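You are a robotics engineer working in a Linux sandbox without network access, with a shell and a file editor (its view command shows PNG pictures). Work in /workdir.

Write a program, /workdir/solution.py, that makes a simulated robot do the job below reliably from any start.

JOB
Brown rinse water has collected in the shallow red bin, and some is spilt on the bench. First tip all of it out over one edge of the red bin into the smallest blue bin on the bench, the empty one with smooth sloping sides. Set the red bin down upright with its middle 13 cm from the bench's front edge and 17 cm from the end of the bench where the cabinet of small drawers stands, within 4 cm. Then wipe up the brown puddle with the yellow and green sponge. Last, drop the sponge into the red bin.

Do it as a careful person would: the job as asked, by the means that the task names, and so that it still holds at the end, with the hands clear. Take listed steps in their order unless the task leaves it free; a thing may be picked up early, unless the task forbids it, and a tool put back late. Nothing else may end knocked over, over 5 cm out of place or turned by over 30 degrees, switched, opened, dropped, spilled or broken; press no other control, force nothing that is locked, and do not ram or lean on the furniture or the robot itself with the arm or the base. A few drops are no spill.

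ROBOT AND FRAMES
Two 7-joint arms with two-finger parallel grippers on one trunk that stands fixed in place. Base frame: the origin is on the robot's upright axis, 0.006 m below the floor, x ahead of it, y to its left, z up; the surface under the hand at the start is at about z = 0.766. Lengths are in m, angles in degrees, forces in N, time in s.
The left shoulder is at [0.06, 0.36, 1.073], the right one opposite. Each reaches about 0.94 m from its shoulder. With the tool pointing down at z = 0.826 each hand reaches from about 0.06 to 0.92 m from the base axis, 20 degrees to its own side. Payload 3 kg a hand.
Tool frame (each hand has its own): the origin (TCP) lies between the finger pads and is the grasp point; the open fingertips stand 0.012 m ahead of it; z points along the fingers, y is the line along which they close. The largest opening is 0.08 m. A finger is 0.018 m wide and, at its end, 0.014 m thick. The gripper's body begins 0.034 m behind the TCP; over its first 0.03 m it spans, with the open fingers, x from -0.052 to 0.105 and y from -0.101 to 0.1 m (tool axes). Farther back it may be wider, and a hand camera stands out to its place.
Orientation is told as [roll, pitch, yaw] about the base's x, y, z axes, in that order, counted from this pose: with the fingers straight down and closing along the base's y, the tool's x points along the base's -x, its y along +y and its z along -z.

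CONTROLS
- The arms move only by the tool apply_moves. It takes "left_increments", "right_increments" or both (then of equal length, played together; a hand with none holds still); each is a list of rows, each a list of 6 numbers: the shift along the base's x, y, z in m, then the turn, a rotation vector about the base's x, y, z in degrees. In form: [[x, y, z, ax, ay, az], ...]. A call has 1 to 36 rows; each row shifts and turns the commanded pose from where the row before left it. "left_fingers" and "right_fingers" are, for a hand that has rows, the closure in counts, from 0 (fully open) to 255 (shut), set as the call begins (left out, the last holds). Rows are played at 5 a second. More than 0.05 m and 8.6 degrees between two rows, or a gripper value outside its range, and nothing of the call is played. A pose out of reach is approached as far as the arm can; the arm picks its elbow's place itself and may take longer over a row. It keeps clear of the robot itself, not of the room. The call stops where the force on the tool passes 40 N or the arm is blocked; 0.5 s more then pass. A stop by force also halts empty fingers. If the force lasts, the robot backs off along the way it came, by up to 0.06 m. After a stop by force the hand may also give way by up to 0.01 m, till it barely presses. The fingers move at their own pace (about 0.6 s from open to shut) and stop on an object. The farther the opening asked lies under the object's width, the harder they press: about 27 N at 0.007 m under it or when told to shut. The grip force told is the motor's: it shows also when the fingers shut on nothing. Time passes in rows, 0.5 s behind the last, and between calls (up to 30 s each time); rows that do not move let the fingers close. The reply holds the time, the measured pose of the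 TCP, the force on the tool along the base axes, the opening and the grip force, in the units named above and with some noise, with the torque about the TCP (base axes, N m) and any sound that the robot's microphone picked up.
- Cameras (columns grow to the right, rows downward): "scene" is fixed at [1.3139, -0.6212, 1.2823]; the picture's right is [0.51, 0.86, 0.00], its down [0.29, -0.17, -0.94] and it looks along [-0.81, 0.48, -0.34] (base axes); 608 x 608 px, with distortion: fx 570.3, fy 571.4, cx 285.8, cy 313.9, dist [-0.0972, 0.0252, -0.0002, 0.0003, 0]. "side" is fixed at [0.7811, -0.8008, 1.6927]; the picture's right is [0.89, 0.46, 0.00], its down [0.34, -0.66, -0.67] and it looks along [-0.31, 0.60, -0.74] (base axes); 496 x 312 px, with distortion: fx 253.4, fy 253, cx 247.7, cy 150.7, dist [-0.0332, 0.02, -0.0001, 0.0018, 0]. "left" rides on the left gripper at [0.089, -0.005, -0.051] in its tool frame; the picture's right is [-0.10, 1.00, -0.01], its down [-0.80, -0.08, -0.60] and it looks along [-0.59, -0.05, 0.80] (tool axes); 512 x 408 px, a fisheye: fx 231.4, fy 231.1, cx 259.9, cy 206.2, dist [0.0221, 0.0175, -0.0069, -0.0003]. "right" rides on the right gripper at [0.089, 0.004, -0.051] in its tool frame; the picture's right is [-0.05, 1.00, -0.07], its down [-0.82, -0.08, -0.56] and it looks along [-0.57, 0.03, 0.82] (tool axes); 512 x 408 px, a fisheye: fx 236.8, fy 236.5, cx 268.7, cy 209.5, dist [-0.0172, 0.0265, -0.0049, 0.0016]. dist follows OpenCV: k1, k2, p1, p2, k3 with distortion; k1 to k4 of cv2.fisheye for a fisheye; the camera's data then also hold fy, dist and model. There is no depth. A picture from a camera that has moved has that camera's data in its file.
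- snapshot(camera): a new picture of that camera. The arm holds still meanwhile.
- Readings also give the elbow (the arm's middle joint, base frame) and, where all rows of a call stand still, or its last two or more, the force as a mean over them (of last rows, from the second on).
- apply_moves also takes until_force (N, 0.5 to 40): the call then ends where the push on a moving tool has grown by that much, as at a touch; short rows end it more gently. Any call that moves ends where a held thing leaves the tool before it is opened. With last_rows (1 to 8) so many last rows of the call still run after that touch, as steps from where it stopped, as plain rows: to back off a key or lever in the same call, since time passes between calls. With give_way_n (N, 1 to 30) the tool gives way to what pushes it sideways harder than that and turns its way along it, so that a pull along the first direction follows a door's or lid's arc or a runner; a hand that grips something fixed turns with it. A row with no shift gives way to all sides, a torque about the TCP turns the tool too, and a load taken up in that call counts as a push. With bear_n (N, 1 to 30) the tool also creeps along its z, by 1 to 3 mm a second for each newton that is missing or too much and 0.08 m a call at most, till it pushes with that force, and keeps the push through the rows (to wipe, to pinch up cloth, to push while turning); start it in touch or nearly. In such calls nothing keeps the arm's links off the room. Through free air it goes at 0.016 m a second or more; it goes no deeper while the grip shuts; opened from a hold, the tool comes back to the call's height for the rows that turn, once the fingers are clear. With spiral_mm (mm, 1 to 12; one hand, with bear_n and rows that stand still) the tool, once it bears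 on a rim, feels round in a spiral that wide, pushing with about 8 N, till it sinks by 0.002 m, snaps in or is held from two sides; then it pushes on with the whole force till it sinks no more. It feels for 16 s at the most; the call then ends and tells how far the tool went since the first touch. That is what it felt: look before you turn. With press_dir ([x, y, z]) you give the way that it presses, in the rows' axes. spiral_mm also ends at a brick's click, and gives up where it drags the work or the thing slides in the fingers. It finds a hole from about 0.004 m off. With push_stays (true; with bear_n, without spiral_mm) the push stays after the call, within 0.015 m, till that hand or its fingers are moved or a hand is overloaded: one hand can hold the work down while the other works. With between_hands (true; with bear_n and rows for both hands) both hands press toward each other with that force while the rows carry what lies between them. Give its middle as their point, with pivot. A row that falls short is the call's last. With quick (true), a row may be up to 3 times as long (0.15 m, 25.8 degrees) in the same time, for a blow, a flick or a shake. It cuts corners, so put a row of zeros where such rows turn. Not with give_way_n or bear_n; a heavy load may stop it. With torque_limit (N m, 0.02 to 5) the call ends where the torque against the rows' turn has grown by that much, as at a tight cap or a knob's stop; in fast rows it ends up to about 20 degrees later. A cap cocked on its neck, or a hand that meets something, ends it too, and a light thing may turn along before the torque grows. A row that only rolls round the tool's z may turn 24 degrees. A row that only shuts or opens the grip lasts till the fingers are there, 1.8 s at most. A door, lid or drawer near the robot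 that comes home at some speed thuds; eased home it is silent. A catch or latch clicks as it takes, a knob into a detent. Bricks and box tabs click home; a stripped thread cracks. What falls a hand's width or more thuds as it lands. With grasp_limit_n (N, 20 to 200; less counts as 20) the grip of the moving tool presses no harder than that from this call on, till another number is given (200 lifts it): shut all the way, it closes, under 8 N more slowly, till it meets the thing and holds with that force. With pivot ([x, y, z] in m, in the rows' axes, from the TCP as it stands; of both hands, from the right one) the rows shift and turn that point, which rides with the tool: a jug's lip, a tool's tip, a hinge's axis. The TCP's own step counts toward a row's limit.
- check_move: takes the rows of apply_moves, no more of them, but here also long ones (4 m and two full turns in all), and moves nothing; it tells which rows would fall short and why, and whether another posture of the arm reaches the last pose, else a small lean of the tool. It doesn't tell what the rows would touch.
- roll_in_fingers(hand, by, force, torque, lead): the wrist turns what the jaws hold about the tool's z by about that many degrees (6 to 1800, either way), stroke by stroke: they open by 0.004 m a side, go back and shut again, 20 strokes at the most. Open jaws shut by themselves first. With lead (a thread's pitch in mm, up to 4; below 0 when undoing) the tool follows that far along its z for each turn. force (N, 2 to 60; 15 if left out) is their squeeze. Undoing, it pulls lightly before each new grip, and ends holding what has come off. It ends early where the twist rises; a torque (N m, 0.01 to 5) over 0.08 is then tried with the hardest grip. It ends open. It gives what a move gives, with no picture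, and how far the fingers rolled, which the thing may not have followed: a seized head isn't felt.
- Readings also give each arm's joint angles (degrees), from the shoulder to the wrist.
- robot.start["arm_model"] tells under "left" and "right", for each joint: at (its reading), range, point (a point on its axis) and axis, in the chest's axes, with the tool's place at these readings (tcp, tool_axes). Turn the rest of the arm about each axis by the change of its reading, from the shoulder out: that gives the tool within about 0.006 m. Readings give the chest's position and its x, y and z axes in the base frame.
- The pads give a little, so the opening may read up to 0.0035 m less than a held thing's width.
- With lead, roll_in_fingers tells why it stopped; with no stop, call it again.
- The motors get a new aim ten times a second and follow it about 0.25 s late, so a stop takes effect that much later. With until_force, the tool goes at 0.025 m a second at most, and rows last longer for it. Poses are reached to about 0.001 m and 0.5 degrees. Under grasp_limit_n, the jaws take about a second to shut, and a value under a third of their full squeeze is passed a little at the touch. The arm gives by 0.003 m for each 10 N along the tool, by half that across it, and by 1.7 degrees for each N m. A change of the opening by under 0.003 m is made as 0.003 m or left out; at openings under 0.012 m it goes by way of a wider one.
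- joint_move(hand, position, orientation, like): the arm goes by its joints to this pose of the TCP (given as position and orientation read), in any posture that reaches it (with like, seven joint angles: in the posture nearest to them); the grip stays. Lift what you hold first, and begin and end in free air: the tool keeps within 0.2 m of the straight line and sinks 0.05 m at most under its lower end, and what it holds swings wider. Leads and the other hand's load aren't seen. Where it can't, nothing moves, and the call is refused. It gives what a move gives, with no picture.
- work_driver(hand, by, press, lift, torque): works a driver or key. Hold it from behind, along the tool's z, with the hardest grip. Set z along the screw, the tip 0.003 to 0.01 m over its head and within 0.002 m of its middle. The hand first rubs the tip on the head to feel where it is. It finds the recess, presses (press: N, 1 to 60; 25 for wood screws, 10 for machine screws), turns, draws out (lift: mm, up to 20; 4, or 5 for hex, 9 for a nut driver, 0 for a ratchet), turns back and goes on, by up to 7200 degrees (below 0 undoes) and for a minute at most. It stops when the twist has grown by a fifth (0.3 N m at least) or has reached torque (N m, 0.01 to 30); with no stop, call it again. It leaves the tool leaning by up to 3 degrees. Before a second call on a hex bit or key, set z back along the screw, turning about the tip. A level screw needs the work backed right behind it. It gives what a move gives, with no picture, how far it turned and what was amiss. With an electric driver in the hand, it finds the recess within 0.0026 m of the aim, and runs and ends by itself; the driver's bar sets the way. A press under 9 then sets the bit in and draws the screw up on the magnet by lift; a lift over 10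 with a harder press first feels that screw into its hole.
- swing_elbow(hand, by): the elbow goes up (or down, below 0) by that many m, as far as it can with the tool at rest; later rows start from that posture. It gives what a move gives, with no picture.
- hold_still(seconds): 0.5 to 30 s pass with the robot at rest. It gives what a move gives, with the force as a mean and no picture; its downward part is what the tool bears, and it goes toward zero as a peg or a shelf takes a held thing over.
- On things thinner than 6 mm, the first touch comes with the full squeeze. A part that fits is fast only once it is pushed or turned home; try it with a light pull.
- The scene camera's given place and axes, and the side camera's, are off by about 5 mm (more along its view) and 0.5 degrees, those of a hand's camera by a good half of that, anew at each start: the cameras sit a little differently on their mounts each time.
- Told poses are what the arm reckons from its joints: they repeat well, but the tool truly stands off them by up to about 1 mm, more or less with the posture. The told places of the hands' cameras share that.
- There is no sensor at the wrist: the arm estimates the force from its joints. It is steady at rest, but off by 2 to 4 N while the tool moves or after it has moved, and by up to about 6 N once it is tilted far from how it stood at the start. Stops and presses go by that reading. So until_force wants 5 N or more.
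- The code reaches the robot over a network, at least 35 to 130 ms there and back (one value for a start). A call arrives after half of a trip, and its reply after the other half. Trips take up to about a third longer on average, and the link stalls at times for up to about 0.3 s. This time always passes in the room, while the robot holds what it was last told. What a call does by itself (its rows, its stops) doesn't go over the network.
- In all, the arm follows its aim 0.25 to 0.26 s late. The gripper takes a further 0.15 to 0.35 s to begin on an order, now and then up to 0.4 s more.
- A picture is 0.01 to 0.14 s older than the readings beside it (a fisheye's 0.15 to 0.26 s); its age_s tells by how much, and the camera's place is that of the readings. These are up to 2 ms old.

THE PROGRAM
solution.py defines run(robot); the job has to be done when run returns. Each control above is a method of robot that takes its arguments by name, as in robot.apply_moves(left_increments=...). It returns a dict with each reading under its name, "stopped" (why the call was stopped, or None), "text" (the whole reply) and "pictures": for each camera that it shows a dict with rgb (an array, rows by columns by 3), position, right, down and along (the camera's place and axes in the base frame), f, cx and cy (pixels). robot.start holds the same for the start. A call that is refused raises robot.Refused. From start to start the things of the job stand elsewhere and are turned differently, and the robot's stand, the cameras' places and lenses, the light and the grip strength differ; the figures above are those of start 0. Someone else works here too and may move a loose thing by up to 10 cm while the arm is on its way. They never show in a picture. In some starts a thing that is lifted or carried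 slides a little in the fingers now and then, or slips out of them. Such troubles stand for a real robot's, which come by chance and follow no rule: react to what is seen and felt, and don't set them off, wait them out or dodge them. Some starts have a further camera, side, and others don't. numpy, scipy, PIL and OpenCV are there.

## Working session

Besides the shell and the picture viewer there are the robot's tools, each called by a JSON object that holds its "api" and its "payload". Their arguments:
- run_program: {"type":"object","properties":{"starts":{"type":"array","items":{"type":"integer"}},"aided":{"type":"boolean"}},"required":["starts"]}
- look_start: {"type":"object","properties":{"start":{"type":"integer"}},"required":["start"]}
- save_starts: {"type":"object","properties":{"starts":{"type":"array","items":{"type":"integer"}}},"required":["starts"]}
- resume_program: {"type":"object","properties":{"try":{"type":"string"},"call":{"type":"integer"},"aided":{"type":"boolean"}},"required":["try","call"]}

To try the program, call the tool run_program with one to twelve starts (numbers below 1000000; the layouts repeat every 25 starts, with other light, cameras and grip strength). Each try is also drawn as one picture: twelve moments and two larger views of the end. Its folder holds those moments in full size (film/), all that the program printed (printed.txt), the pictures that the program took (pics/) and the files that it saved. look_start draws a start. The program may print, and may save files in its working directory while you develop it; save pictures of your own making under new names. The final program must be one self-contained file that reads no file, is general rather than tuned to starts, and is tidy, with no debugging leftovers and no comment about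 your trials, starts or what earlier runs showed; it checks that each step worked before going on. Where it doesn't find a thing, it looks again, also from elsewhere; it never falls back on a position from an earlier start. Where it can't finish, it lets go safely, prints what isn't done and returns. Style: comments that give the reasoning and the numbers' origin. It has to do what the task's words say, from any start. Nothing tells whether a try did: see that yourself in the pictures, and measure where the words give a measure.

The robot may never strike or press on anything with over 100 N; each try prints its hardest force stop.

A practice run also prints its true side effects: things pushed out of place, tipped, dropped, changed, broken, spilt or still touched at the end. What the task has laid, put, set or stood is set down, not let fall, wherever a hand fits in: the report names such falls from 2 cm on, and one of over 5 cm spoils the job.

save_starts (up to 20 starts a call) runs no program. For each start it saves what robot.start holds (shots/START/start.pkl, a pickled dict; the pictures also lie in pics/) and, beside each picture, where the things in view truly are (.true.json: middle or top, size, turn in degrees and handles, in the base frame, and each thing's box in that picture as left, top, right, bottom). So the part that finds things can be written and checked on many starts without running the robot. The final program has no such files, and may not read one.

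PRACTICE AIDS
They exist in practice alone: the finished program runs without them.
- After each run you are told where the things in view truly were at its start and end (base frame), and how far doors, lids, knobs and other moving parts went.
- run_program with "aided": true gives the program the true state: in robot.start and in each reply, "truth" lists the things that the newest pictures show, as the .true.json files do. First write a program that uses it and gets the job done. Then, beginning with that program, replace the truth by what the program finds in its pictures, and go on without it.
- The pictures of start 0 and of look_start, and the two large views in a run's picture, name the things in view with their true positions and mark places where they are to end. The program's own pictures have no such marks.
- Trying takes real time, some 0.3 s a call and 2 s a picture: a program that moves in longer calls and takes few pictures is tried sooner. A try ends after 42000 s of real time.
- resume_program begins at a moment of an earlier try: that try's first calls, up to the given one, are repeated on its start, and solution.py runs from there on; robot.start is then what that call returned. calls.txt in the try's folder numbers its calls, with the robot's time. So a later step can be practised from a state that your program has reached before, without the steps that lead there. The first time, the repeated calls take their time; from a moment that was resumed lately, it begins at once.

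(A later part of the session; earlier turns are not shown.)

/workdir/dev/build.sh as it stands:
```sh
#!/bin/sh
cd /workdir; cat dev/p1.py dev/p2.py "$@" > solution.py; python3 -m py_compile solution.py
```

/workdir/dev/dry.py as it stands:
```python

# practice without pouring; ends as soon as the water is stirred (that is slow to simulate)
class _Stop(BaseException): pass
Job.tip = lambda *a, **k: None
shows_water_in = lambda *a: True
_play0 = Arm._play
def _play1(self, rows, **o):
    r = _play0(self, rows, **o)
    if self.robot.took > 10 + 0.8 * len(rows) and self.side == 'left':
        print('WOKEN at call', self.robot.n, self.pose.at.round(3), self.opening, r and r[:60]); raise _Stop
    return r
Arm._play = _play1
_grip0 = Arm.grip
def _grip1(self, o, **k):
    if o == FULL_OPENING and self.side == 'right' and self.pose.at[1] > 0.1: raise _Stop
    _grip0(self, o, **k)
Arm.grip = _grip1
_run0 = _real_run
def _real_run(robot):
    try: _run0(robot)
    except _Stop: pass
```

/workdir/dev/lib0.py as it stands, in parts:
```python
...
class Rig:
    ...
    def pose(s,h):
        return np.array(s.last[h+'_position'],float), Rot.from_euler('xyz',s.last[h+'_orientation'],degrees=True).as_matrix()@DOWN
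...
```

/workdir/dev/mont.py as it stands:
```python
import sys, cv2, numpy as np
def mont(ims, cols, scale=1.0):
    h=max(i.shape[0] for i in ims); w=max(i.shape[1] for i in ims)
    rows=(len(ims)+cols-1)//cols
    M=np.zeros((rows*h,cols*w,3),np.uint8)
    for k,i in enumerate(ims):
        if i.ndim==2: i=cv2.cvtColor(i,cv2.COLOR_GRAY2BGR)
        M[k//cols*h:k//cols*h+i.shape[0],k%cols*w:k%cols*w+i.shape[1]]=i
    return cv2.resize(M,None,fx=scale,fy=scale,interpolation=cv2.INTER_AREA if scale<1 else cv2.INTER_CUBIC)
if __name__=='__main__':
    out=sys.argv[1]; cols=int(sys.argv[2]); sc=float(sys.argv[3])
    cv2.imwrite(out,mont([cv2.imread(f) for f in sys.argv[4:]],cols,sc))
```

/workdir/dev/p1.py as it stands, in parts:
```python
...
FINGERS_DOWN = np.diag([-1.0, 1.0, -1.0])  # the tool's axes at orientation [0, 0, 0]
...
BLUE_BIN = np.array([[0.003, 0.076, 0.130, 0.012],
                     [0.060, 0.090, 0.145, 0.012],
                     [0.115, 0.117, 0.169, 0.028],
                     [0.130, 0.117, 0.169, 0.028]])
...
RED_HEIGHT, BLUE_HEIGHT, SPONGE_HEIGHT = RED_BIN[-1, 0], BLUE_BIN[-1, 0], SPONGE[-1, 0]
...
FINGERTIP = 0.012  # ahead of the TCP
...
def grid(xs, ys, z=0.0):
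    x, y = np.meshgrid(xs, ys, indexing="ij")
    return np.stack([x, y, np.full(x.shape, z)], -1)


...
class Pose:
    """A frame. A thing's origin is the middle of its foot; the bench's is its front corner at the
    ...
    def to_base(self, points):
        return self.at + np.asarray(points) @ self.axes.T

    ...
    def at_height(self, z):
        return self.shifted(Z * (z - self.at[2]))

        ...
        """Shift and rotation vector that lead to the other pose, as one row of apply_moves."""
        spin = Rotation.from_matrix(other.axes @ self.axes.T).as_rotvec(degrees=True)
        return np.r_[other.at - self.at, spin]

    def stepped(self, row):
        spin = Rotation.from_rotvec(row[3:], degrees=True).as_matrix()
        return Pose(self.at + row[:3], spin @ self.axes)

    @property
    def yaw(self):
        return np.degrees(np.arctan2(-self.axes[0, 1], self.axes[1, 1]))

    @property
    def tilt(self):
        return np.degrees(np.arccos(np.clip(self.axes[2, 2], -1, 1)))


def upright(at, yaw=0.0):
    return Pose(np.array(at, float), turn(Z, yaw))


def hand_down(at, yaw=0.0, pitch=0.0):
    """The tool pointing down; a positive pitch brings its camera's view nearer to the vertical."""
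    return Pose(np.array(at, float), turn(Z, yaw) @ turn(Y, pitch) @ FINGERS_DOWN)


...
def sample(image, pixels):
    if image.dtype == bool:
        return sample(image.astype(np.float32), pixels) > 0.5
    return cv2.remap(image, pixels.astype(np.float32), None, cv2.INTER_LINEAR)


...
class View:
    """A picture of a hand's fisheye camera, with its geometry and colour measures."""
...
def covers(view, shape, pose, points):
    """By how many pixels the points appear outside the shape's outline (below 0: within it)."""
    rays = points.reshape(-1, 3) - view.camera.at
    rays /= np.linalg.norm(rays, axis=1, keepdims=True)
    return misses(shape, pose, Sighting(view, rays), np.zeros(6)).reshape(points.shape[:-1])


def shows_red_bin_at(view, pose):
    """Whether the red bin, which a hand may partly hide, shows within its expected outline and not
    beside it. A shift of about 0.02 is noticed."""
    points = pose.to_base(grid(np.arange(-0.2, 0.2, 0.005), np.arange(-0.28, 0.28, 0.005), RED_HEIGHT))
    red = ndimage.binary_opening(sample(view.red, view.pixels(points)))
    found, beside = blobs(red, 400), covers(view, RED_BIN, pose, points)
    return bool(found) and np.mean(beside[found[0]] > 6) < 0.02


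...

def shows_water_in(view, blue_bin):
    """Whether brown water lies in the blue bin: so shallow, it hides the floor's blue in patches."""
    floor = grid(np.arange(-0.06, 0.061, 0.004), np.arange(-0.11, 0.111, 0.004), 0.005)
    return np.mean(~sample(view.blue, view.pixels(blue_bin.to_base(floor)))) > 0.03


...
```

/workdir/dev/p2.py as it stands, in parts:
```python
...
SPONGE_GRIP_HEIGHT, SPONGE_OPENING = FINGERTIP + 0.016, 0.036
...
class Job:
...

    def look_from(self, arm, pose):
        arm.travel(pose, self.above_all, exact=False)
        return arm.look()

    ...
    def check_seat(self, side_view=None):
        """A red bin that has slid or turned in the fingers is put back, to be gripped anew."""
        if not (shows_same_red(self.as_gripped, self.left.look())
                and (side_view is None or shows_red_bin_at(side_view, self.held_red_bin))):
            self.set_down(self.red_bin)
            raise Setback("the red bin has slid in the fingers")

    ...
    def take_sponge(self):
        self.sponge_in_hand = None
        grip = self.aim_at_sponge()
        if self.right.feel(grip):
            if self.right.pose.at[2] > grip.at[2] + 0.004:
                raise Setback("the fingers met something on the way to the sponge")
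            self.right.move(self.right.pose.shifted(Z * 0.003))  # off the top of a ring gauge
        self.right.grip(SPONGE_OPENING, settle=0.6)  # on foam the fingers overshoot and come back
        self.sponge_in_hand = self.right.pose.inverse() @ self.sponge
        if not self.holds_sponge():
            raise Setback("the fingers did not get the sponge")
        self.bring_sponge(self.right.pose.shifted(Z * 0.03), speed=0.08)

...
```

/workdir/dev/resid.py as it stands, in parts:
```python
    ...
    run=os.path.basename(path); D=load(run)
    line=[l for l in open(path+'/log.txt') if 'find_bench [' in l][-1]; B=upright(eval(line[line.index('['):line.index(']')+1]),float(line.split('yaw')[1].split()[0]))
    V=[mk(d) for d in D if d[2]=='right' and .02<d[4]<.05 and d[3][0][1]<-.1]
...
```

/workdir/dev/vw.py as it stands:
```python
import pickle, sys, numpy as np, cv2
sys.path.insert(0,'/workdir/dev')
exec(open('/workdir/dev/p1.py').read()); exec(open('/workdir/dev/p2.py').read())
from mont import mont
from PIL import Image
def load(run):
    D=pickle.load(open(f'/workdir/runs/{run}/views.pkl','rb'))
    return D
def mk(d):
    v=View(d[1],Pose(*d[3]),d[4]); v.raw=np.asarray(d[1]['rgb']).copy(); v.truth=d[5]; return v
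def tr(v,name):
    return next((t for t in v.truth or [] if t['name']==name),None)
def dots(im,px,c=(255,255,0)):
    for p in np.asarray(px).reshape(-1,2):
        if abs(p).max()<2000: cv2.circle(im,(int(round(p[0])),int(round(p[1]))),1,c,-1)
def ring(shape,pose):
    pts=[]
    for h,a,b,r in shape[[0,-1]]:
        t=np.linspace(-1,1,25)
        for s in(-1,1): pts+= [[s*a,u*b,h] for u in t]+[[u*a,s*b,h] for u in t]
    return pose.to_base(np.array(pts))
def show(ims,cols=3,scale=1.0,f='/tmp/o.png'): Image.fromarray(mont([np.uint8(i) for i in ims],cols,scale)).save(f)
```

```bash
cd /workdir; python3 - <<'E'
p=open('dev/p1.py').read()
a=p.index("    def stepped(self, row):"); b=p.index("    @property\n    def yaw")
open('dev/p1.py','w').write(p[:a]+p[b:])
E
sh dev/build.sh; cp solution.py dev/clean_v1.py; grep -c "" solution.py; grep -n "open(\|pickle\|truth" solution.py; grep -c wipe_over runs/031*/log.txt; sh dev/build.sh dev/dbg.py dev/dry.py
```

```text
1161
runs/031_start128/log.txt:6
runs/031_start303/log.txt:6
```

{"api": "run_program", "payload": {"starts": [328,151,156], "aided": true}}

```text
start 328: the program ran to its end; ended at 131 s after 73 calls; force stops 0; side effects: sponge is still touched; picture: runs/032_start328/film.png
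truly, at the start (base frame, m): red reject bin middle [0.374, 0.473, 0.804], turned -75.0 degrees; small blue parts bin middle [0.37, 0.061, 0.832], turned -79.0 degrees; packing bench front top [0.42, -0.339, 0.767], turned -85.0 degrees; sponge middle [0.404, -0.5, 0.783]; blue shaft crate middle [0.707, 0.016, 0.847], turned -85.0 degrees; tare key middle [0.547, 0.386, 0.831], slid to -0.0 (shut 0.0, open 0.002); scale power key middle [0.558, 0.341, 0.831], slid to -0.0 (shut 0.0, open 0.002); steel shaft middle [0.695, -0.042, 0.79], turned 8.0 degrees; steel shaft middle [0.726, -0.028, 0.795], turned 5.0 degrees; steel shaft middle [0.732, -0.005, 0.794], turned -8.0 degrees; steel shaft middle [0.731, -0.069, 0.79], turned 4.0 degrees; steel shaft middle [0.714, 0.02, 0.791], turned 3.0 degrees; steel shaft middle [0.708, 0.033, 0.792], turned 1.0 degrees; steel shaft middle [0.696, -0.124, 0.785], turned -2.0 degrees; steel shaft middle [0.725, -0.085, 0.785], turned 3.0 degrees; steel shaft middle [0.735, -0.048, 0.785], turned 16.0 degrees
truly, at the end (base frame, m): red reject bin middle [0.331, 0.458, 0.804], turned -84.0 degrees; small blue parts bin middle [0.37, 0.061, 0.832], turned -79.0 degrees; packing bench front top [0.42, -0.339, 0.767], turned -85.0 degrees; sponge middle [0.338, 0.39, 0.856]; tare key middle [0.547, 0.386, 0.831], slid to -0.0 (shut 0.0, open 0.002); scale power key middle [0.558, 0.341, 0.831], slid to -0.0 (shut 0.0, open 0.002); parts scale middle [0.636, 0.457, 0.812], turned -77.0 degrees; steel shaft middle [0.697, 0.155, 0.785], turned 1.0 degrees; steel shaft middle [0.692, 0.132, 0.785], turned 7.0 degrees
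truly, parts that move: tare key slides from 0 (shut) to 2 (open) mm: -0 at the start, -0 to -0 on the way, -0 at the end; scale power key slides from 0 (shut) to 2 (open) mm: -0 at the start, -0 to -0 on the way, -0 at the end; top left parts cabinet drawer slides from 0 (shut) to 125 (open) mm: 0 at the start, 0 to 0 on the way, 0 at the end

start 151: the program ran to its end; ended at 146 s after 63 calls; force stops 0; side effects: sponge was laid on the spill, not wiped over it; picture: runs/032_start151/film.png
truly, at the start (base frame, m): red reject bin middle [0.546, 0.387, 0.798], turned -94.0 degrees; small blue parts bin middle [0.543, -0.071, 0.826], turned -93.0 degrees; packing bench front top [0.515, -0.412, 0.761], turned -95.0 degrees; sponge middle [0.454, -0.496, 0.777]; tare key middle [0.725, 0.271, 0.825], slid to -0.0 (shut 0.0, open 0.002); scale power key middle [0.722, 0.225, 0.825], slid to -0.0 (shut 0.0, open 0.002)
truly, at the end (base frame, m): red reject bin middle [0.546, 0.387, 0.798], turned -94.0 degrees; small blue parts bin middle [0.543, -0.071, 0.826], turned -93.0 degrees; packing bench front top [0.515, -0.412, 0.761], turned -95.0 degrees; sponge middle [0.454, -0.496, 0.777]; tare key middle [0.725, 0.271, 0.825], slid to -0.0 (shut 0.0, open 0.002); scale power key middle [0.722, 0.225, 0.825], slid to -0.0 (shut 0.0, open 0.002); parts scale middle [0.829, 0.315, 0.806], turned -93.0 degrees
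truly, parts that move: tare key slides from 0 (shut) to 2 (open) mm: -0 at the start, -0 to -0 on the way, -0 at the end; scale power key slides from 0 (shut) to 2 (open) mm: -0 at the start, -0 to -0 on the way, -0 at the end
Trying to tip the water into the blue bin: the blue bin is not under the red one.
Trying to tip the water into the blue bin: the blue bin is not under the red one.
Trying to tip the water into the blue bin: the blue bin is not under the red one.
Trying to tip the water into the blue bin: the blue bin is not under the red one.
Not done: tip the water into the blue bin; set the red bin down at its place; wipe up the puddle; drop the sponge into the red bin; see that the red bin is still at its place.

start 156: the program ran to its end; ended at 131 s after 74 calls; force stops 0; side effects: sponge is still touched; picture: runs/032_start156/film.png
truly, at the start (base frame, m): red reject bin middle [0.6, 0.359, 0.791], turned -89.0 degrees; small blue parts bin middle [0.587, -0.107, 0.819], turned -101.0 degrees; packing bench front top [0.55, -0.464, 0.754], turned -97.0 degrees; sponge middle [0.48, -0.585, 0.77]; scale power key middle [0.788, 0.261, 0.818], slid to -0.0 (shut 0.0, open 0.002); tare key middle [0.809, 0.302, 0.818], slid to -0.0 (shut 0.0, open 0.002)
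truly, at the end (base frame, m): red reject bin middle [0.639, 0.343, 0.791], turned -97.0 degrees; small blue parts bin middle [0.587, -0.107, 0.819], turned -101.0 degrees; packing bench front top [0.55, -0.464, 0.754], turned -97.0 degrees; sponge middle [0.636, 0.277, 0.852]; scale power key middle [0.788, 0.261, 0.818], slid to -0.0 (shut 0.0, open 0.002); tare key middle [0.809, 0.302, 0.818], slid to -0.0 (shut 0.0, open 0.002); parts scale middle [0.923, 0.299, 0.799], turned -117.0 degrees; steel shaft middle [0.924, -0.039, 0.772], turned -11.0 degrees; steel shaft middle [0.914, -0.06, 0.772], turned -5.0 degrees
truly, parts that move: scale power key slides from 0 (shut) to 2 (open) mm: -0 at the start, -0 to -0 on the way, -0 at the end; tare key slides from 0 (shut) to 2 (open) mm: -0 at the start, -0 to -0 on the way, -0 at the end
```

```bash
cd /workdir; cat > dev/corner.py <<'E'
exec(open('/workdir/dev/vw.py').read())
import glob,os,re
def cases(prefixes):
    for path in sorted(sum((glob.glob('/workdir/runs/%s*'%a) for a in prefixes),[])):
        if not os.path.exists(path+'/log.txt'): continue
        run=os.path.basename(path); D=load(run); P=None
        for l in open(path+'/log.txt'):
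            m=re.search(r"find_blue_bin \('(\[[^\]]*\]) yaw (\S+)",l)
            if m: P=upright(eval(m[1]),float(m[2]))
            m=re.search(r'^\d+ empty snap right view (\d+)',l)
            if m: yield run,mk(D[int(m[1])]),P; break
def parts(view,pose):
    cell = 0.005
    points = pose.to_base(grid(np.arange(-0.22, -0.04, cell), np.arange(-0.32, -0.05, cell), BLUE_HEIGHT))
    beside, pixels = covers(view, BLUE_BIN, pose, points), view.pixels(points)
    telling = sample(view.clear & ~view.red, pixels) & (np.abs(beside) > 6)
    wrong = ndimage.binary_opening(telling & (sample(view.blue, pixels) != (beside < 0)))
    return pixels,beside,telling,wrong
if __name__=='__main__':
    ims=[]
    for run,v,P in cases(sys.argv[1:]):
        pixels,beside,telling,wrong=parts(v,P); w=wrong.sum()*.25
        print(run,'wrong',w,'inside',(telling&(beside<0)).sum()*.25,P.at.round(3),round(P.yaw),tr(v,'small blue parts bin')['centre'])
        if w>0.5:
            im=v.raw.copy(); dots(im,pixels[telling][::5],(0,255,0)); dots(im,pixels[wrong]); ims+=[v.raw,im]
    if ims: show(ims[:6],2,1.3)
E
python3 dev/corner.py 032 031 030 025 018
```

```text
018_start101 wrong 0.0 inside 96.75 [ 0.541 -0.072  0.751] -4 [0.543, -0.07, 0.816]
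018_start102 wrong 0.0 inside 83.5 [ 0.613 -0.058  0.758] -5 [0.616, -0.058, 0.823]
018_start103 wrong 0.0 inside 101.5 [0.526 0.026 0.761] 11 [0.524, 0.026, 0.826]
018_start104 wrong 0.0 inside 95.25 [ 0.541 -0.114  0.761] -8 [0.542, -0.114, 0.826]
018_start105 wrong 0.0 inside 97.0 [ 0.56  -0.042  0.763] -1 [0.561, -0.04, 0.827]
018_start106 wrong 0.0 inside 86.25 [ 0.586 -0.108  0.759] -11 [0.587, -0.107, 0.824]
018_start107 wrong 0.0 inside 88.75 [ 0.544 -0.027  0.768] 0 [0.542, -0.029, 0.834]
018_start108 wrong 0.0 inside 99.25 [ 0.528 -0.076  0.762] 2 [0.528, -0.074, 0.827]
018_start109 wrong 0.0 inside 97.5 [ 0.578 -0.078  0.763] 0 [0.581, -0.071, 0.828]
018_start110 wrong 0.0 inside 100.0 [0.602 0.006 0.759] 11 [0.601, 0.008, 0.823]
018_start112 wrong 0.0 inside 97.75 [ 0.533 -0.038  0.751] 0 [0.534, -0.039, 0.816]
025_start100 wrong 0.0 inside 100.75 [ 0.55  -0.088  0.763] -2 [0.551, -0.086, 0.828]
025_start105 wrong 0.0 inside 96.5 [ 0.561 -0.043  0.763] -1 [0.561, -0.04, 0.827]
025_start126 wrong 0.0 inside 96.5 [ 0.542 -0.073  0.764] -3 [0.543, -0.07, 0.83]
025_start127 wrong 0.0 inside 86.75 [ 0.613 -0.059  0.757] -5 [0.616, -0.058, 0.822]
025_start128 wrong 0.0 inside 99.75 [0.372 0.065 0.77 ] 11 [0.37, 0.061, 0.835]
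025_start129 wrong 0.0 inside 92.5 [ 0.543 -0.119  0.756] -8 [0.542, -0.114, 0.821]
025_start131 wrong 0.0 inside 88.75 [ 0.586 -0.112  0.76 ] -11 [0.587, -0.107, 0.825]
025_start132 wrong 0.0 inside 88.75 [ 0.544 -0.028  0.752] -1 [0.542, -0.029, 0.817]
025_start136 wrong 0.0 inside 99.0 [0.614 0.005 0.77 ] 5 [0.614, 0.006, 0.835]
025_start137 wrong 0.0 inside 95.75 [ 0.529 -0.037  0.768] 0 [0.534, -0.039, 0.832]
025_start84 wrong 0.0 inside 100.75 [ 0.579 -0.072  0.767] 0 [0.581, -0.071, 0.832]
025_start85 wrong 0.0 inside 101.5 [0.601 0.007 0.752] 11 [0.601, 0.008, 0.817]
030_start203 wrong 0.0 inside 101.5 [0.366 0.059 0.77 ] 11 [0.37, 0.061, 0.835]
030_start253 wrong 0.0 inside 101.5 [0.367 0.059 0.77 ] 10 [0.37, 0.061, 0.835]
030_start278 wrong 0.0 inside 99.5 [0.372 0.06  0.768] 10 [0.37, 0.061, 0.832]
030_start353 wrong 0.0 inside 104.25 [0.519 0.074 0.754] 11 [0.52, 0.075, 0.819]
031_start128 wrong 0.0 inside 99.25 [0.372 0.065 0.77 ] 11 [0.37, 0.061, 0.835]
031_start303 wrong 0.0 inside 101.5 [0.366 0.057 0.768] 11 [0.37, 0.061, 0.832]
032_start151 wrong 5.0 inside 97.5 [ 0.545 -0.07   0.761] -3 [0.543, -0.071, 0.826]
032_start156 wrong 0.0 inside 91.25 [ 0.587 -0.108  0.754] -11 [0.587, -0.107, 0.819]
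032_start328 wrong 0.0 inside 101.25 [0.371 0.061 0.768] 11 [0.37, 0.061, 0.832]
```

View /tmp/o.png

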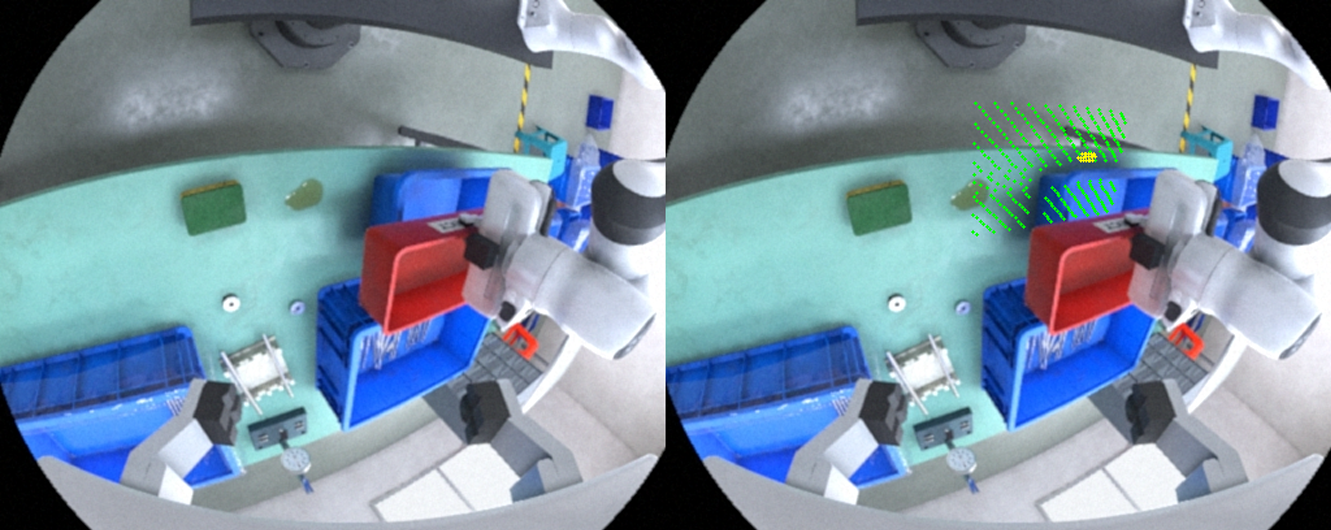

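```bash
cd /workdir; cat > /tmp/g.py <<'E'
__name__='x'
exec(open('/workdir/dev/corner.py').read())
np.set_printoptions(suppress=True,precision=2,linewidth=200)
rows=[]
for run,v,P in cases(['032','031','030','025','018']):
    pixels,beside,telling,wrong=parts(v,P)
    m=sample(v.blueness-v.redness,pixels); b=sample(v.blueness,pixels); r=sample(v.redness,pixels)
    I,O=telling&(beside<0),telling&(beside>0)
    far=O&(beside>40)
    rows.append((np.median(m[O]),run,np.percentile(m[I],[2,50]),np.percentile(m[O],[50,99]),np.percentile(b[I],[2,50]),np.percentile(b[O],[50,99])))
for r in sorted(rows,key=lambda r:r[0]): print(*r[1:])
E
python3 /tmp/g.py
```

```text
025_start131 [-0.14  0.82] [-0.14  0.15] [0.26 0.52] [-0.15 -0.06]
018_start106 [0.08 1.01] [-0.05  0.24] [0.45 0.61] [-0.07  0.01]
025_start132 [0.89 1.1 ] [-0.04  0.28] [0.61 0.67] [-0.08  0.04]
018_start104 [0.47 1.21] [-0.02  0.31] [0.54 0.64] [-0.02  0.08]
025_start84 [0.83 1.05] [-0.02  0.3 ] [0.61 0.66] [-0.08  0.05]
025_start129 [0.27 1.1 ] [-0.02  0.26] [0.56 0.64] [-0.    0.07]
025_start127 [0.35 0.98] [-0.01  0.37] [0.5  0.57] [-0.1   0.04]
018_start102 [0.58 1.18] [-0.    0.38] [0.64 0.72] [-0.01  0.1 ]
032_start156 [0.35 1.18] [0.01 0.38] [0.62 0.69] [0.02 0.12]
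031_start303 [0.71 1.01] [0.04 0.26] [0.48 0.54] [-0.1   0.06]
018_start107 [0.85 1.09] [0.05 0.39] [0.61 0.67] [0.01 0.11]
025_start105 [0.82 0.99] [0.06 0.4 ] [0.57 0.65] [-0.09  0.09]
032_start328 [0.86 1.01] [0.06 0.31] [0.49 0.54] [-0.09  0.04]
018_start110 [0.78 0.91] [0.07 0.31] [0.46 0.51] [-0.08  0.05]
018_start105 [0.75 0.97] [0.07 0.39] [0.56 0.64] [-0.09  0.09]
025_start85 [0.91 1.09] [0.08 0.34] [0.5  0.55] [-0.13  0.02]
018_start101 [0.76 1.1 ] [0.08 0.4 ] [0.62 0.68] [-0.01  0.12]
025_start100 [0.59 1.21] [0.08 0.46] [0.56 0.63] [-0.04  0.09]
025_start126 [0.66 1.18] [0.09 0.42] [0.66 0.73] [-0.02  0.1 ]
025_start137 [0.69 1.07] [0.11 0.33] [0.64 0.72] [-0.01  0.09]
018_start109 [0.43 1.01] [0.12 0.43] [0.6  0.68] [-0.01  0.18]
018_start112 [0.54 0.98] [0.12 0.38] [0.55 0.64] [-0.01  0.09]
030_start203 [0.99 1.17] [0.14 0.35] [0.62 0.7 ] [-0.1   0.01]
018_start108 [0.94 1.08] [0.15 0.39] [0.56 0.61] [-0.07  0.08]
030_start353 [1.02 1.21] [0.16 0.4 ] [0.59 0.66] [-0.06  0.08]
032_start151 [1.04 1.17] [0.16 0.6 ] [0.54 0.66] [0.02 0.22]
031_start128 [0.96 1.12] [0.16 0.41] [0.59 0.68] [-0.09  0.1 ]
025_start128 [0.95 1.13] [0.16 0.45] [0.6  0.69] [-0.09  0.12]
018_start103 [0.89 1.04] [0.17 0.37] [0.57 0.63] [0.   0.13]
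030_start278 [1.21 1.41] [0.19 0.45] [0.66 0.75] [0.01 0.13]
025_start136 [0.92 1.13] [0.21 0.47] [0.51 0.59] [-0.02  0.13]
030_start253 [1.03 1.21] [0.23 0.42] [0.67 0.74] [-0.07  0.07]
```

```bash
cd /workdir; cat > /tmp/h.py <<'E'
exec(open('/workdir/dev/vw.py').read())
import re
ims=[]
for run in ('025_start131','032_start151','018_start110','025_start136'):
    D=load(run); idx=[]
    for l in open('/workdir/runs/'+run+'/log.txt'):
        m=re.search(r'(\S+) snap (\S+) view (\d+)',l)
        if m: idx.append((m[1],m[2],int(m[3])))
    a=[i for n,s,i in idx if n.endswith('find_blue_bin')][0]; b=[i for n,s,i in idx if n=='empty'][0]; c=([i for n,s,i in idx if n.endswith('findS')]+[1])[0]
    for i in (a,b,c):
        v=mk(D[i]); im=v.raw.copy(); new=v.blueness>.3
        im[v.blue&~new]=(255,255,0); im[new&~v.blue]=(255,0,255); ims.append(im)
show(ims,3)
E
python3 /tmp/h.py
```

```text
(no output)
```

View /tmp/o.png

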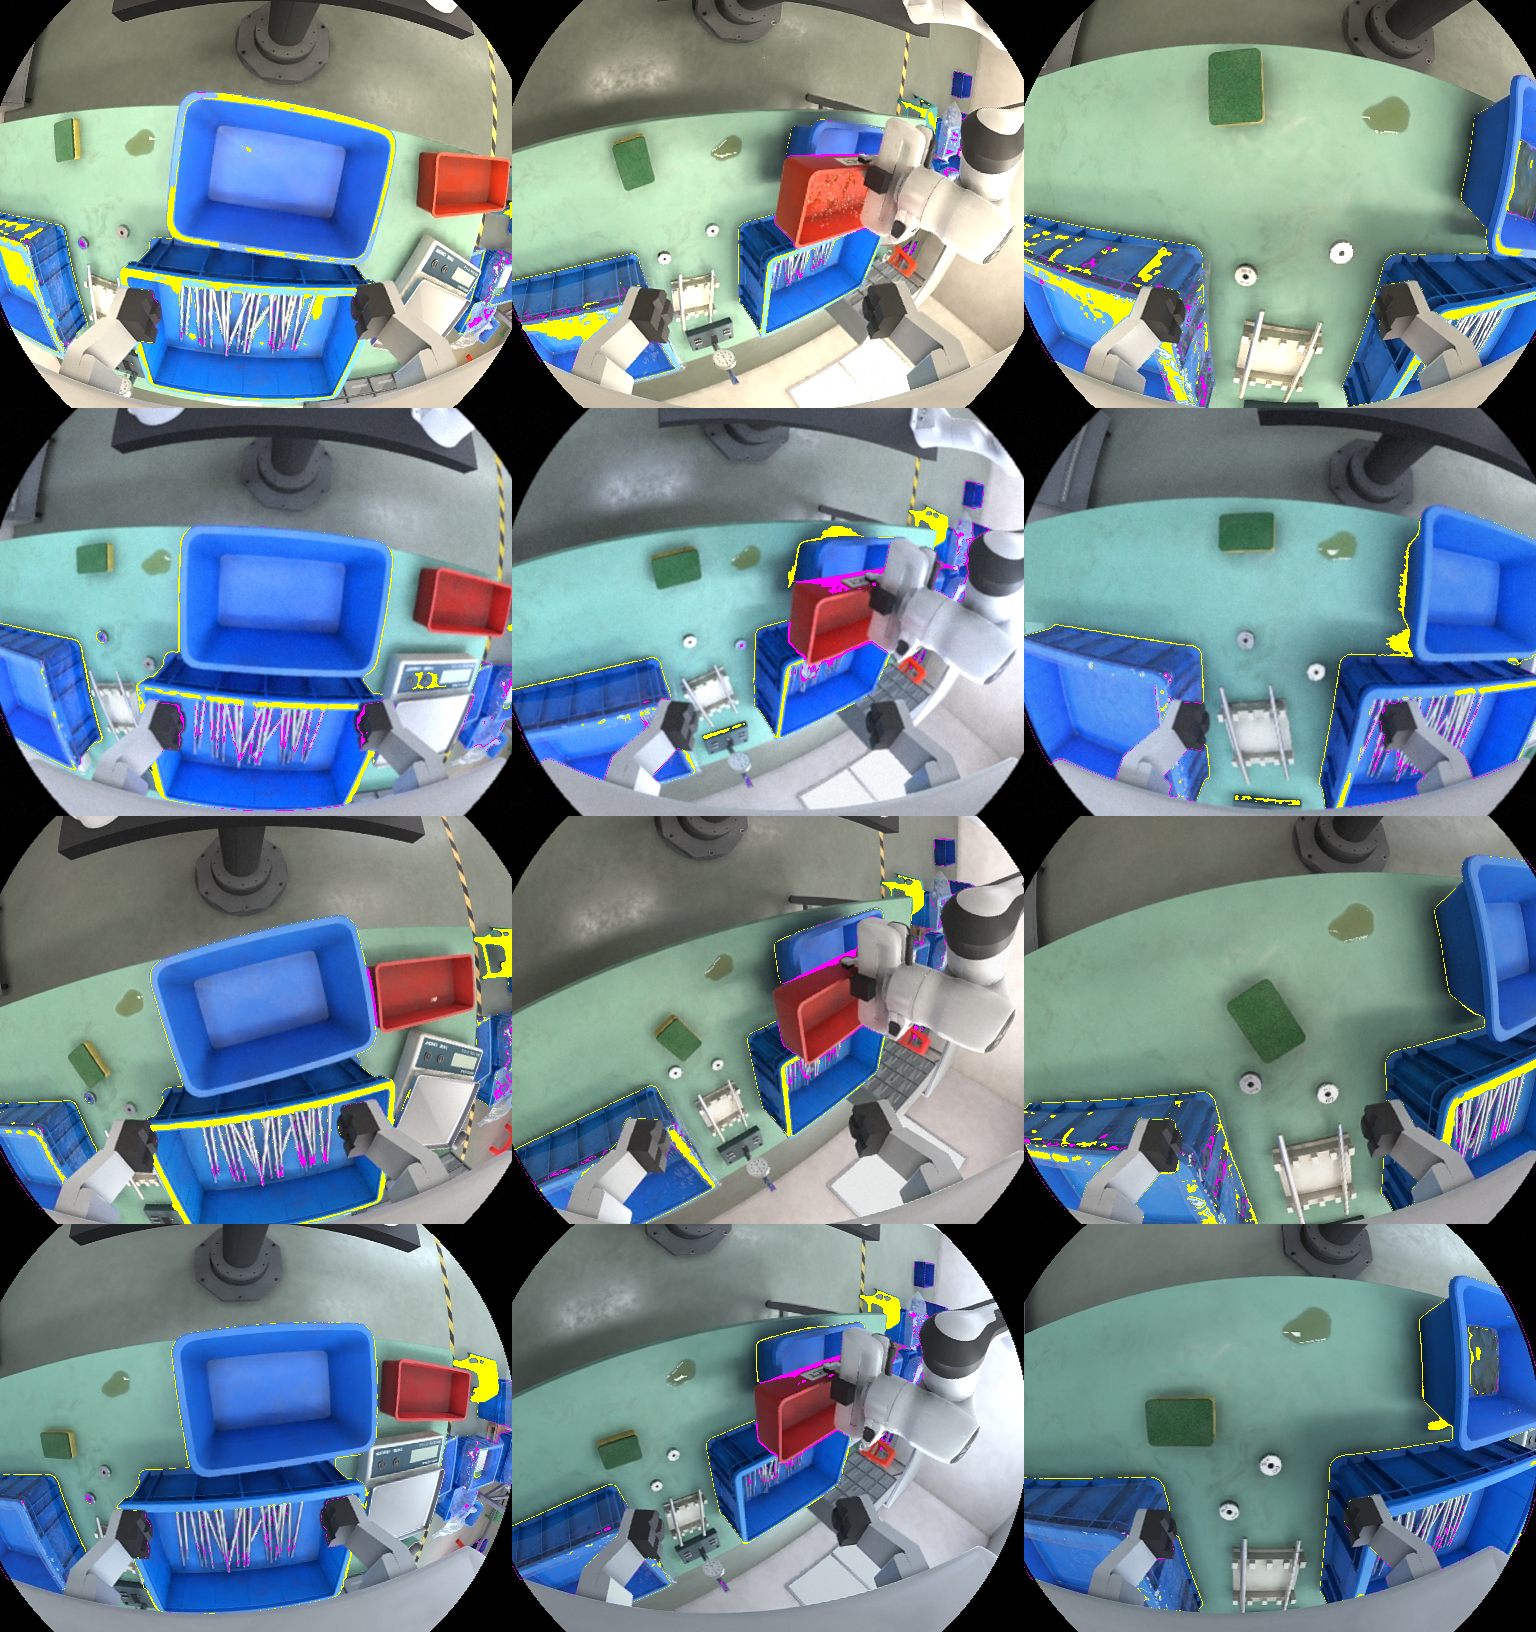

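```bash
cd /workdir; cat > /tmp/i.py <<'E'
exec(open('/workdir/dev/vw.py').read())
import glob,os,json
R=[]
for p in glob.glob('/workdir/shots/*/start.pkl'):
    s=pickle.load(open(p,'rb')); n=int(p.split('/')[-2]); T={}
    for f in glob.glob(os.path.dirname(p)+'/**/*.true.json',recursive=True):
        j=json.load(open(f)); j=j if isinstance(j,list) else j.get('things',j)
        for t in j: T[t['name']]=t
    b=T['packing bench front']; B=upright(b['top'],b['yaw']+90)@upright([-.13,.975,0])
    side='right'
    tool=Pose(np.array(s[side+'_position']),Rotation.from_euler('xyz',s[side+'_orientation'],degrees=True).as_matrix()@FINGERS_DOWN)
    v=View(s['pictures'][side],tool,.08)
    px=v.pixels(B.to_base(grid(np.arange(.02,.25,.01),np.arange(-1.3,-.85,.01)))); ok=sample(v.clear,px)
    raw=np.float32(s['pictures'][side]['rgb']); nz=np.median(np.abs(sample((raw-cv2.GaussianBlur(raw,(0,0),1.5))[...,1].copy(),px.round())[ok]))
    px2=v.pixels(B.to_base(grid(np.arange(-.08,-.02,.01),np.arange(-1.3,-.85,.01)))); ok2=sample(v.clear,px2)
    R.append([n,np.median(sample(v.redness,px)[ok]),np.median(sample(v.blueness,px)[ok]),np.median(sample(v.rgb,px)[ok][:,1]),nz,np.median(sample(v.redness,px2)[ok2]) if ok2.any() else np.nan,np.median(sample(v.blueness,px2)[ok2]) if ok2.any() else np.nan])
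R=np.array(R); np.set_printoptions(suppress=True,precision=2,linewidth=150)
print(np.nanpercentile(R[:,1:],[0,5,25,50,75,95,100],axis=0)); print(np.corrcoef(R[:,1:4].T)); print(R[R[:,0]==151])
for c in (1,2,3,4): o=np.argsort(R[:,c]); print(c,R[o[:5],0],R[o[-5:],0])
E
python3 /tmp/i.py; nproc
```

```text
[[ -0.39  -0.21 140.33   0.57  -0.18  -0.18]
 [ -0.36  -0.19 148.57   0.62  -0.13  -0.16]
 [ -0.3   -0.14 165.92   0.79  -0.08  -0.12]
 [ -0.27  -0.11 177.36   1.    -0.05  -0.08]
 [ -0.22  -0.07 192.12   1.3   -0.01  -0.05]
 [ -0.17  -0.04 211.79   1.64   0.04  -0.02]
 [ -0.12  -0.01 236.09   1.8    0.06   0.01]]
[[ 1.   -0.07 -0.23]
 [-0.07  1.   -0.18]
 [-0.23 -0.18  1.  ]]
[[151.    -0.36  -0.01 210.75   1.37  -0.08   0.01]]
1 [ 50037. 900006.   1009.    154.    175.] [ 178. 4032. 1005. 4003. 4028.]
2 [   181. 900003.    162.   1012.    285.] [   153. 900002.      7.    156.    151.]
3 [900010.  50029.    160.    153.    282.] [   403.    203.    285. 900007.     10.]
4 [     5.      9. 900010.   4028.    179.] [     7. 900008. 900001.    156.    428.]
2
```

```bash
cd /workdir; python3 - <<'E'
p=open('dev/p1.py').read()
old=p[p.index("    telling = sample(view.clear & ~view.red, pixels) & (np.abs(beside) > 6)"):p.index("def shows_water_in")]
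new='''    # Light that the bins throw tints the bench blue and the blue bin red, but hardly alters blueness.
    sure = view.clear & ~view.red & (view.blue == (view.blueness > 0.3))
    telling = sample(sure, pixels) & (np.abs(beside) > 6)
    wrong = ndimage.binary_opening(telling & (sample(view.blue, pixels) != (beside < 0)))
    return wrong.sum() * cell ** 2 < 3e-4 and (telling & (beside < 0)).sum() * cell ** 2 > 20e-4


'''
open('dev/p1.py','w').write(p.replace(old,new))
E
cat > dev/replay.py <<'E'
"""Replay the recorded pictures of clean tries through the Job, with altered colour, light, blur and grain."""
import os; os.environ['OMP_NUM_THREADS']=os.environ['OPENBLAS_NUM_THREADS']='1'
exec(open('/workdir/dev/vw.py').read())
import glob,re,traceback,time
cv2.setNumThreads(1)
class Off(BaseException): pass
class End(BaseException): pass
_water=shows_water_in
def who(): return '>'.join(f.name.replace('_red_bin','').replace('_sponge','S') for f in traceback.extract_stack() if f.name in vars(Job) and f.name not in ('attempt','look_from','carry','bring_sponge'))
def alter(rgb,P,rng):
    im=np.float32(rgb)*P['gain']
    if P['blur']>.2: im=cv2.GaussianBlur(im,(0,0),P['blur'])
    return np.uint8(np.clip(im+rng.normal(0,P['noise'],im.shape)*(im.sum(-1,keepdims=True)>10),0,255))
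def replay(run,seed,wide=1.0):
    D=load(run); log=open(f'/workdir/runs/{run}/log.txt').read()
    names=[m[1] for m in re.finditer(r'\d+ (\S+) snap \S+ view',log)]
    line=[l for l in log.split('\n') if 'find_bench [' in l][-1]; B=upright(eval(line[line.index('['):line.index(']')+1]),float(line.split('yaw')[1].split()[0]))
    rng=np.random.default_rng(seed); P={}; info=''
    for side,i in (('left',0),('right',1)):
        v=mk(D[i]); px=v.pixels(B.to_base(grid(np.arange(.02,.25,.01),np.arange(-1.3,-.85,.01) if i else np.arange(-.45,-.01,.01)))); ok=sample(v.clear&~v.red&~v.blue,px)
        c=np.median(sample(v.rgb,px)[ok],0); u=lambda: np.sin(rng.uniform(-1,1)*np.pi/2)*wide
        r,b,g=-.255+.135*u(),-.11+.1*u(),(185 if i else 165)*np.exp(.24*u())
        P[side]=dict(gain=(np.exp([r,0,b])*(g+8)-8)/c,blur=rng.uniform(0,.7),noise=rng.uniform(0,3)) if seed else dict(gain=1,blur=0,noise=0)
        info+=f" {side[0]}({r:.2f},{b:.2f},{g:.0f},bl {P[side]['blur']:.1f},nz {P[side]['noise']:.1f})"
    S=dict(i=0,views=[])
    class A(Arm):
        def __init__(s,robot,side): s.side=side; s.pose=hand_down([.5,0,1.2]); s.opening=.08; s.squeeze=0
        def look(s):
            i=S['i']
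            if i>=len(D): raise End
            if names[i]!=who(): raise Off(f'after view {i-1} ({names[i-1]}): asks {who()}')
            d=D[i]; S['i']+=1; s.pose=Pose(*d[3]); pic=dict(d[1]); pic['rgb']=alter(pic['rgb'],P[s.side],rng)
            v=View(pic,s.pose,d[4]); v.raw=pic['rgb']; v.truth=d[5]; S['views'].append(v); return v
        def move(s,*p,**k): s.pose=p[-1]
        def wait(s,t): pass
        def reaches(s,*p): return True
        def feel(s,p,**k):
            w=who()
            if w=='survey': s.pose=p.at_height(B.at[2]+FINGERTIP); return True
            s.pose=p; return w.endswith('set_down')
        def grip(s,o,**k): s.opening=max(o,.003); s.squeeze=10*(o in (0,SPONGE_OPENING))
    class R: Refused=ValueError
    G=globals(); old=G['Arm']; G['Arm']=A; G['shows_water_in']=_water if 'empty>tip' in log else lambda *a:True
    try: job=Job(R); 
    finally: G['Arm']=old
    S['job']=job; res=None
    try:
        for st in (job.survey,job.empty_red_bin,job.place_red_bin,job.wipe,job.drop_sponge,job.place_red_bin):
            st()
    except End: pass
    except Off as e: res=str(e)
    except Setback as e: res=f"view {S['i']-1}: {e}"
    return res,info,S
if __name__=='__main__':
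    runs=[os.path.basename(p) for a in sys.argv[3:] for p in sorted(glob.glob('/workdir/runs/%s*'%a)) if 'Trying' not in open(p+'/printed.txt').read() or '032_start151' in p]
    for seed in range(int(sys.argv[1]),int(sys.argv[2])):
        for k,run in enumerate(runs):
            t=time.time(); sd=seed and seed*1000000+int(run.split('start')[1]); res,info,S=replay(run,sd)
            print(run,sd,'ok' if not res else 'FAIL '+res+info,S['i'],round(time.time()-t),flush=True)
E
ls runs/030_start203; timeout 500 python3 dev/replay.py 0 1 031 032
```

```text
calls.txt
film
film.png
log.txt
pics
printed.txt
solution.py
views.pkl
031_start128 0 ok 24 1
031_start303 0 ok 24 2
032_start151 0 FAIL after view 10 (empty>check_seat): asks empty l(-0.20,-0.18,130,bl 0.0,nz 0.0) r(-0.39,-0.03,233,bl 0.0,nz 0.0) 11 1
032_start156 0 ok 22 1
032_start328 0 ok 22 1
```

```bash
cd /workdir; sed -i "s/ or '032_start151' in p\]/]/" dev/replay.py; (timeout 570 python3 dev/replay.py 0 16 025 030 031 032 > /tmp/r1.txt 2>&1 & timeout 570 python3 dev/replay.py 16 32 025 030 031 032 > /tmp/r2.txt 2>&1; wait); cat /tmp/r[12].txt | wc -l; grep -hv " ok " /tmp/r[12].txt | sort -k4 | cut -c1-220 | head -80
```

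```text
27
030_start253 16000253 FAIL after view 1 (survey): asks survey l(-0.23,-0.19,210,bl 0.7,nz 0.8) r(-0.18,-0.20,155,bl 0.6,nz 1.3) 2 0
025_start127 16000127 FAIL after view 2 (empty>find_blue_bin): asks empty>find_blue_bin l(-0.37,-0.04,136,bl 0.3,nz 1.5) r(-0.14,-0.14,222,bl 0.6,nz 0.3) 3 0
```

```bash
cd /workdir; cat /tmp/r1.txt /tmp/r2.txt | cut -c1-80; free -m; ps aux --sort=-%cpu | head -5
```

```text
025_start100 0 ok 24 1
025_start105 0 ok 24 2
025_start126 0 ok 24 2
025_start127 0 ok 24 2
025_start129 0 ok 24 2
025_start132 0 ok 24 2
025_start136 0 ok 24 2
025_start137 0 ok 24 2
025_start84 0 ok 24 2
025_start85 0 ok 24 2
030_start203 0 ok 22 1
030_start253 0 ok 22 1
030_start278 0 ok 22 2
025_start100 16000100 ok 24 2
025_start105 16000105 ok 24 2
025_start126 16000126 ok 24 2
025_start127 16000127 FAIL after view 2 (empty>find_blue_bin): asks empty>find_b
025_start129 16000129 ok 24 2
025_start132 16000132 ok 24 2
025_start136 16000136 ok 24 2
025_start137 16000137 ok 24 2
025_start84 16000084 ok 24 2
025_start85 16000085 ok 24 2
030_start203 16000203 ok 22 1
030_start253 16000253 FAIL after view 1 (survey): asks survey l(-0.23,-0.19,210,
030_start278 16000278 ok 22 1
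030_start353 16000353 ok 22 1
               total        used        free      shared  buff/cache   available
Mem:            3984         281        3796          13          62        3703
Swap:              0           0           0
USER       PID %CPU %MEM    VSZ   RSS TTY      STAT START   TIME COMMAND
root        51  1.2  0.0      0     0 ?        S    00:05   8:45 [kswapd0]
root         1  0.2  0.3  65568 13584 ?        S<Ll 00:05   2:04 /process_api --firecracker-init --addr 0.0.0.0:2024 --max-ws-buffer-size 32768 --block-local-connections --log-vsock-port 5002 --control-vsock-port 5001 --listen-vsock-port 2024 --tcp-readiness-only --auth-required
root      7201  0.0  0.0      0     0 ?        I    11:39   0:00 [kworker/1:0-virtio_vsock]
```

```bash
cd /workdir; sed -i "s/^import glob,re,traceback,time/import glob,re,traceback,time,gc/; s/,flush=True)$/,flush=True); S.clear(); gc.collect()/" dev/replay.py; (timeout 560 python3 dev/replay.py 1 14 025 030 031 032 > /tmp/r1.txt 2>&1 & timeout 560 python3 dev/replay.py 14 27 025 030 031 032 > /tmp/r2.txt 2>&1; wait); cat /tmp/r[12].txt | wc -l; grep -hv " ok " /tmp/r[12].txt | sed 's/.*FAIL//; s/ l(.*//; s/view [0-9]*//' | sort | uniq -c | sort -rn
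```

```text
468
     28  after  (empty>find_blue_bin): asks empty>find_blue_bin
     18  after  (empty>take>aim_at>find): asks empty>take>aim_at>find
     10  after  (survey): asks survey
      9  : the red bin stands off its place
      5  after  (empty>take>aim_at): asks empty>take>aim_at>find
      2  : the red bin's wall is not between the fingers
```

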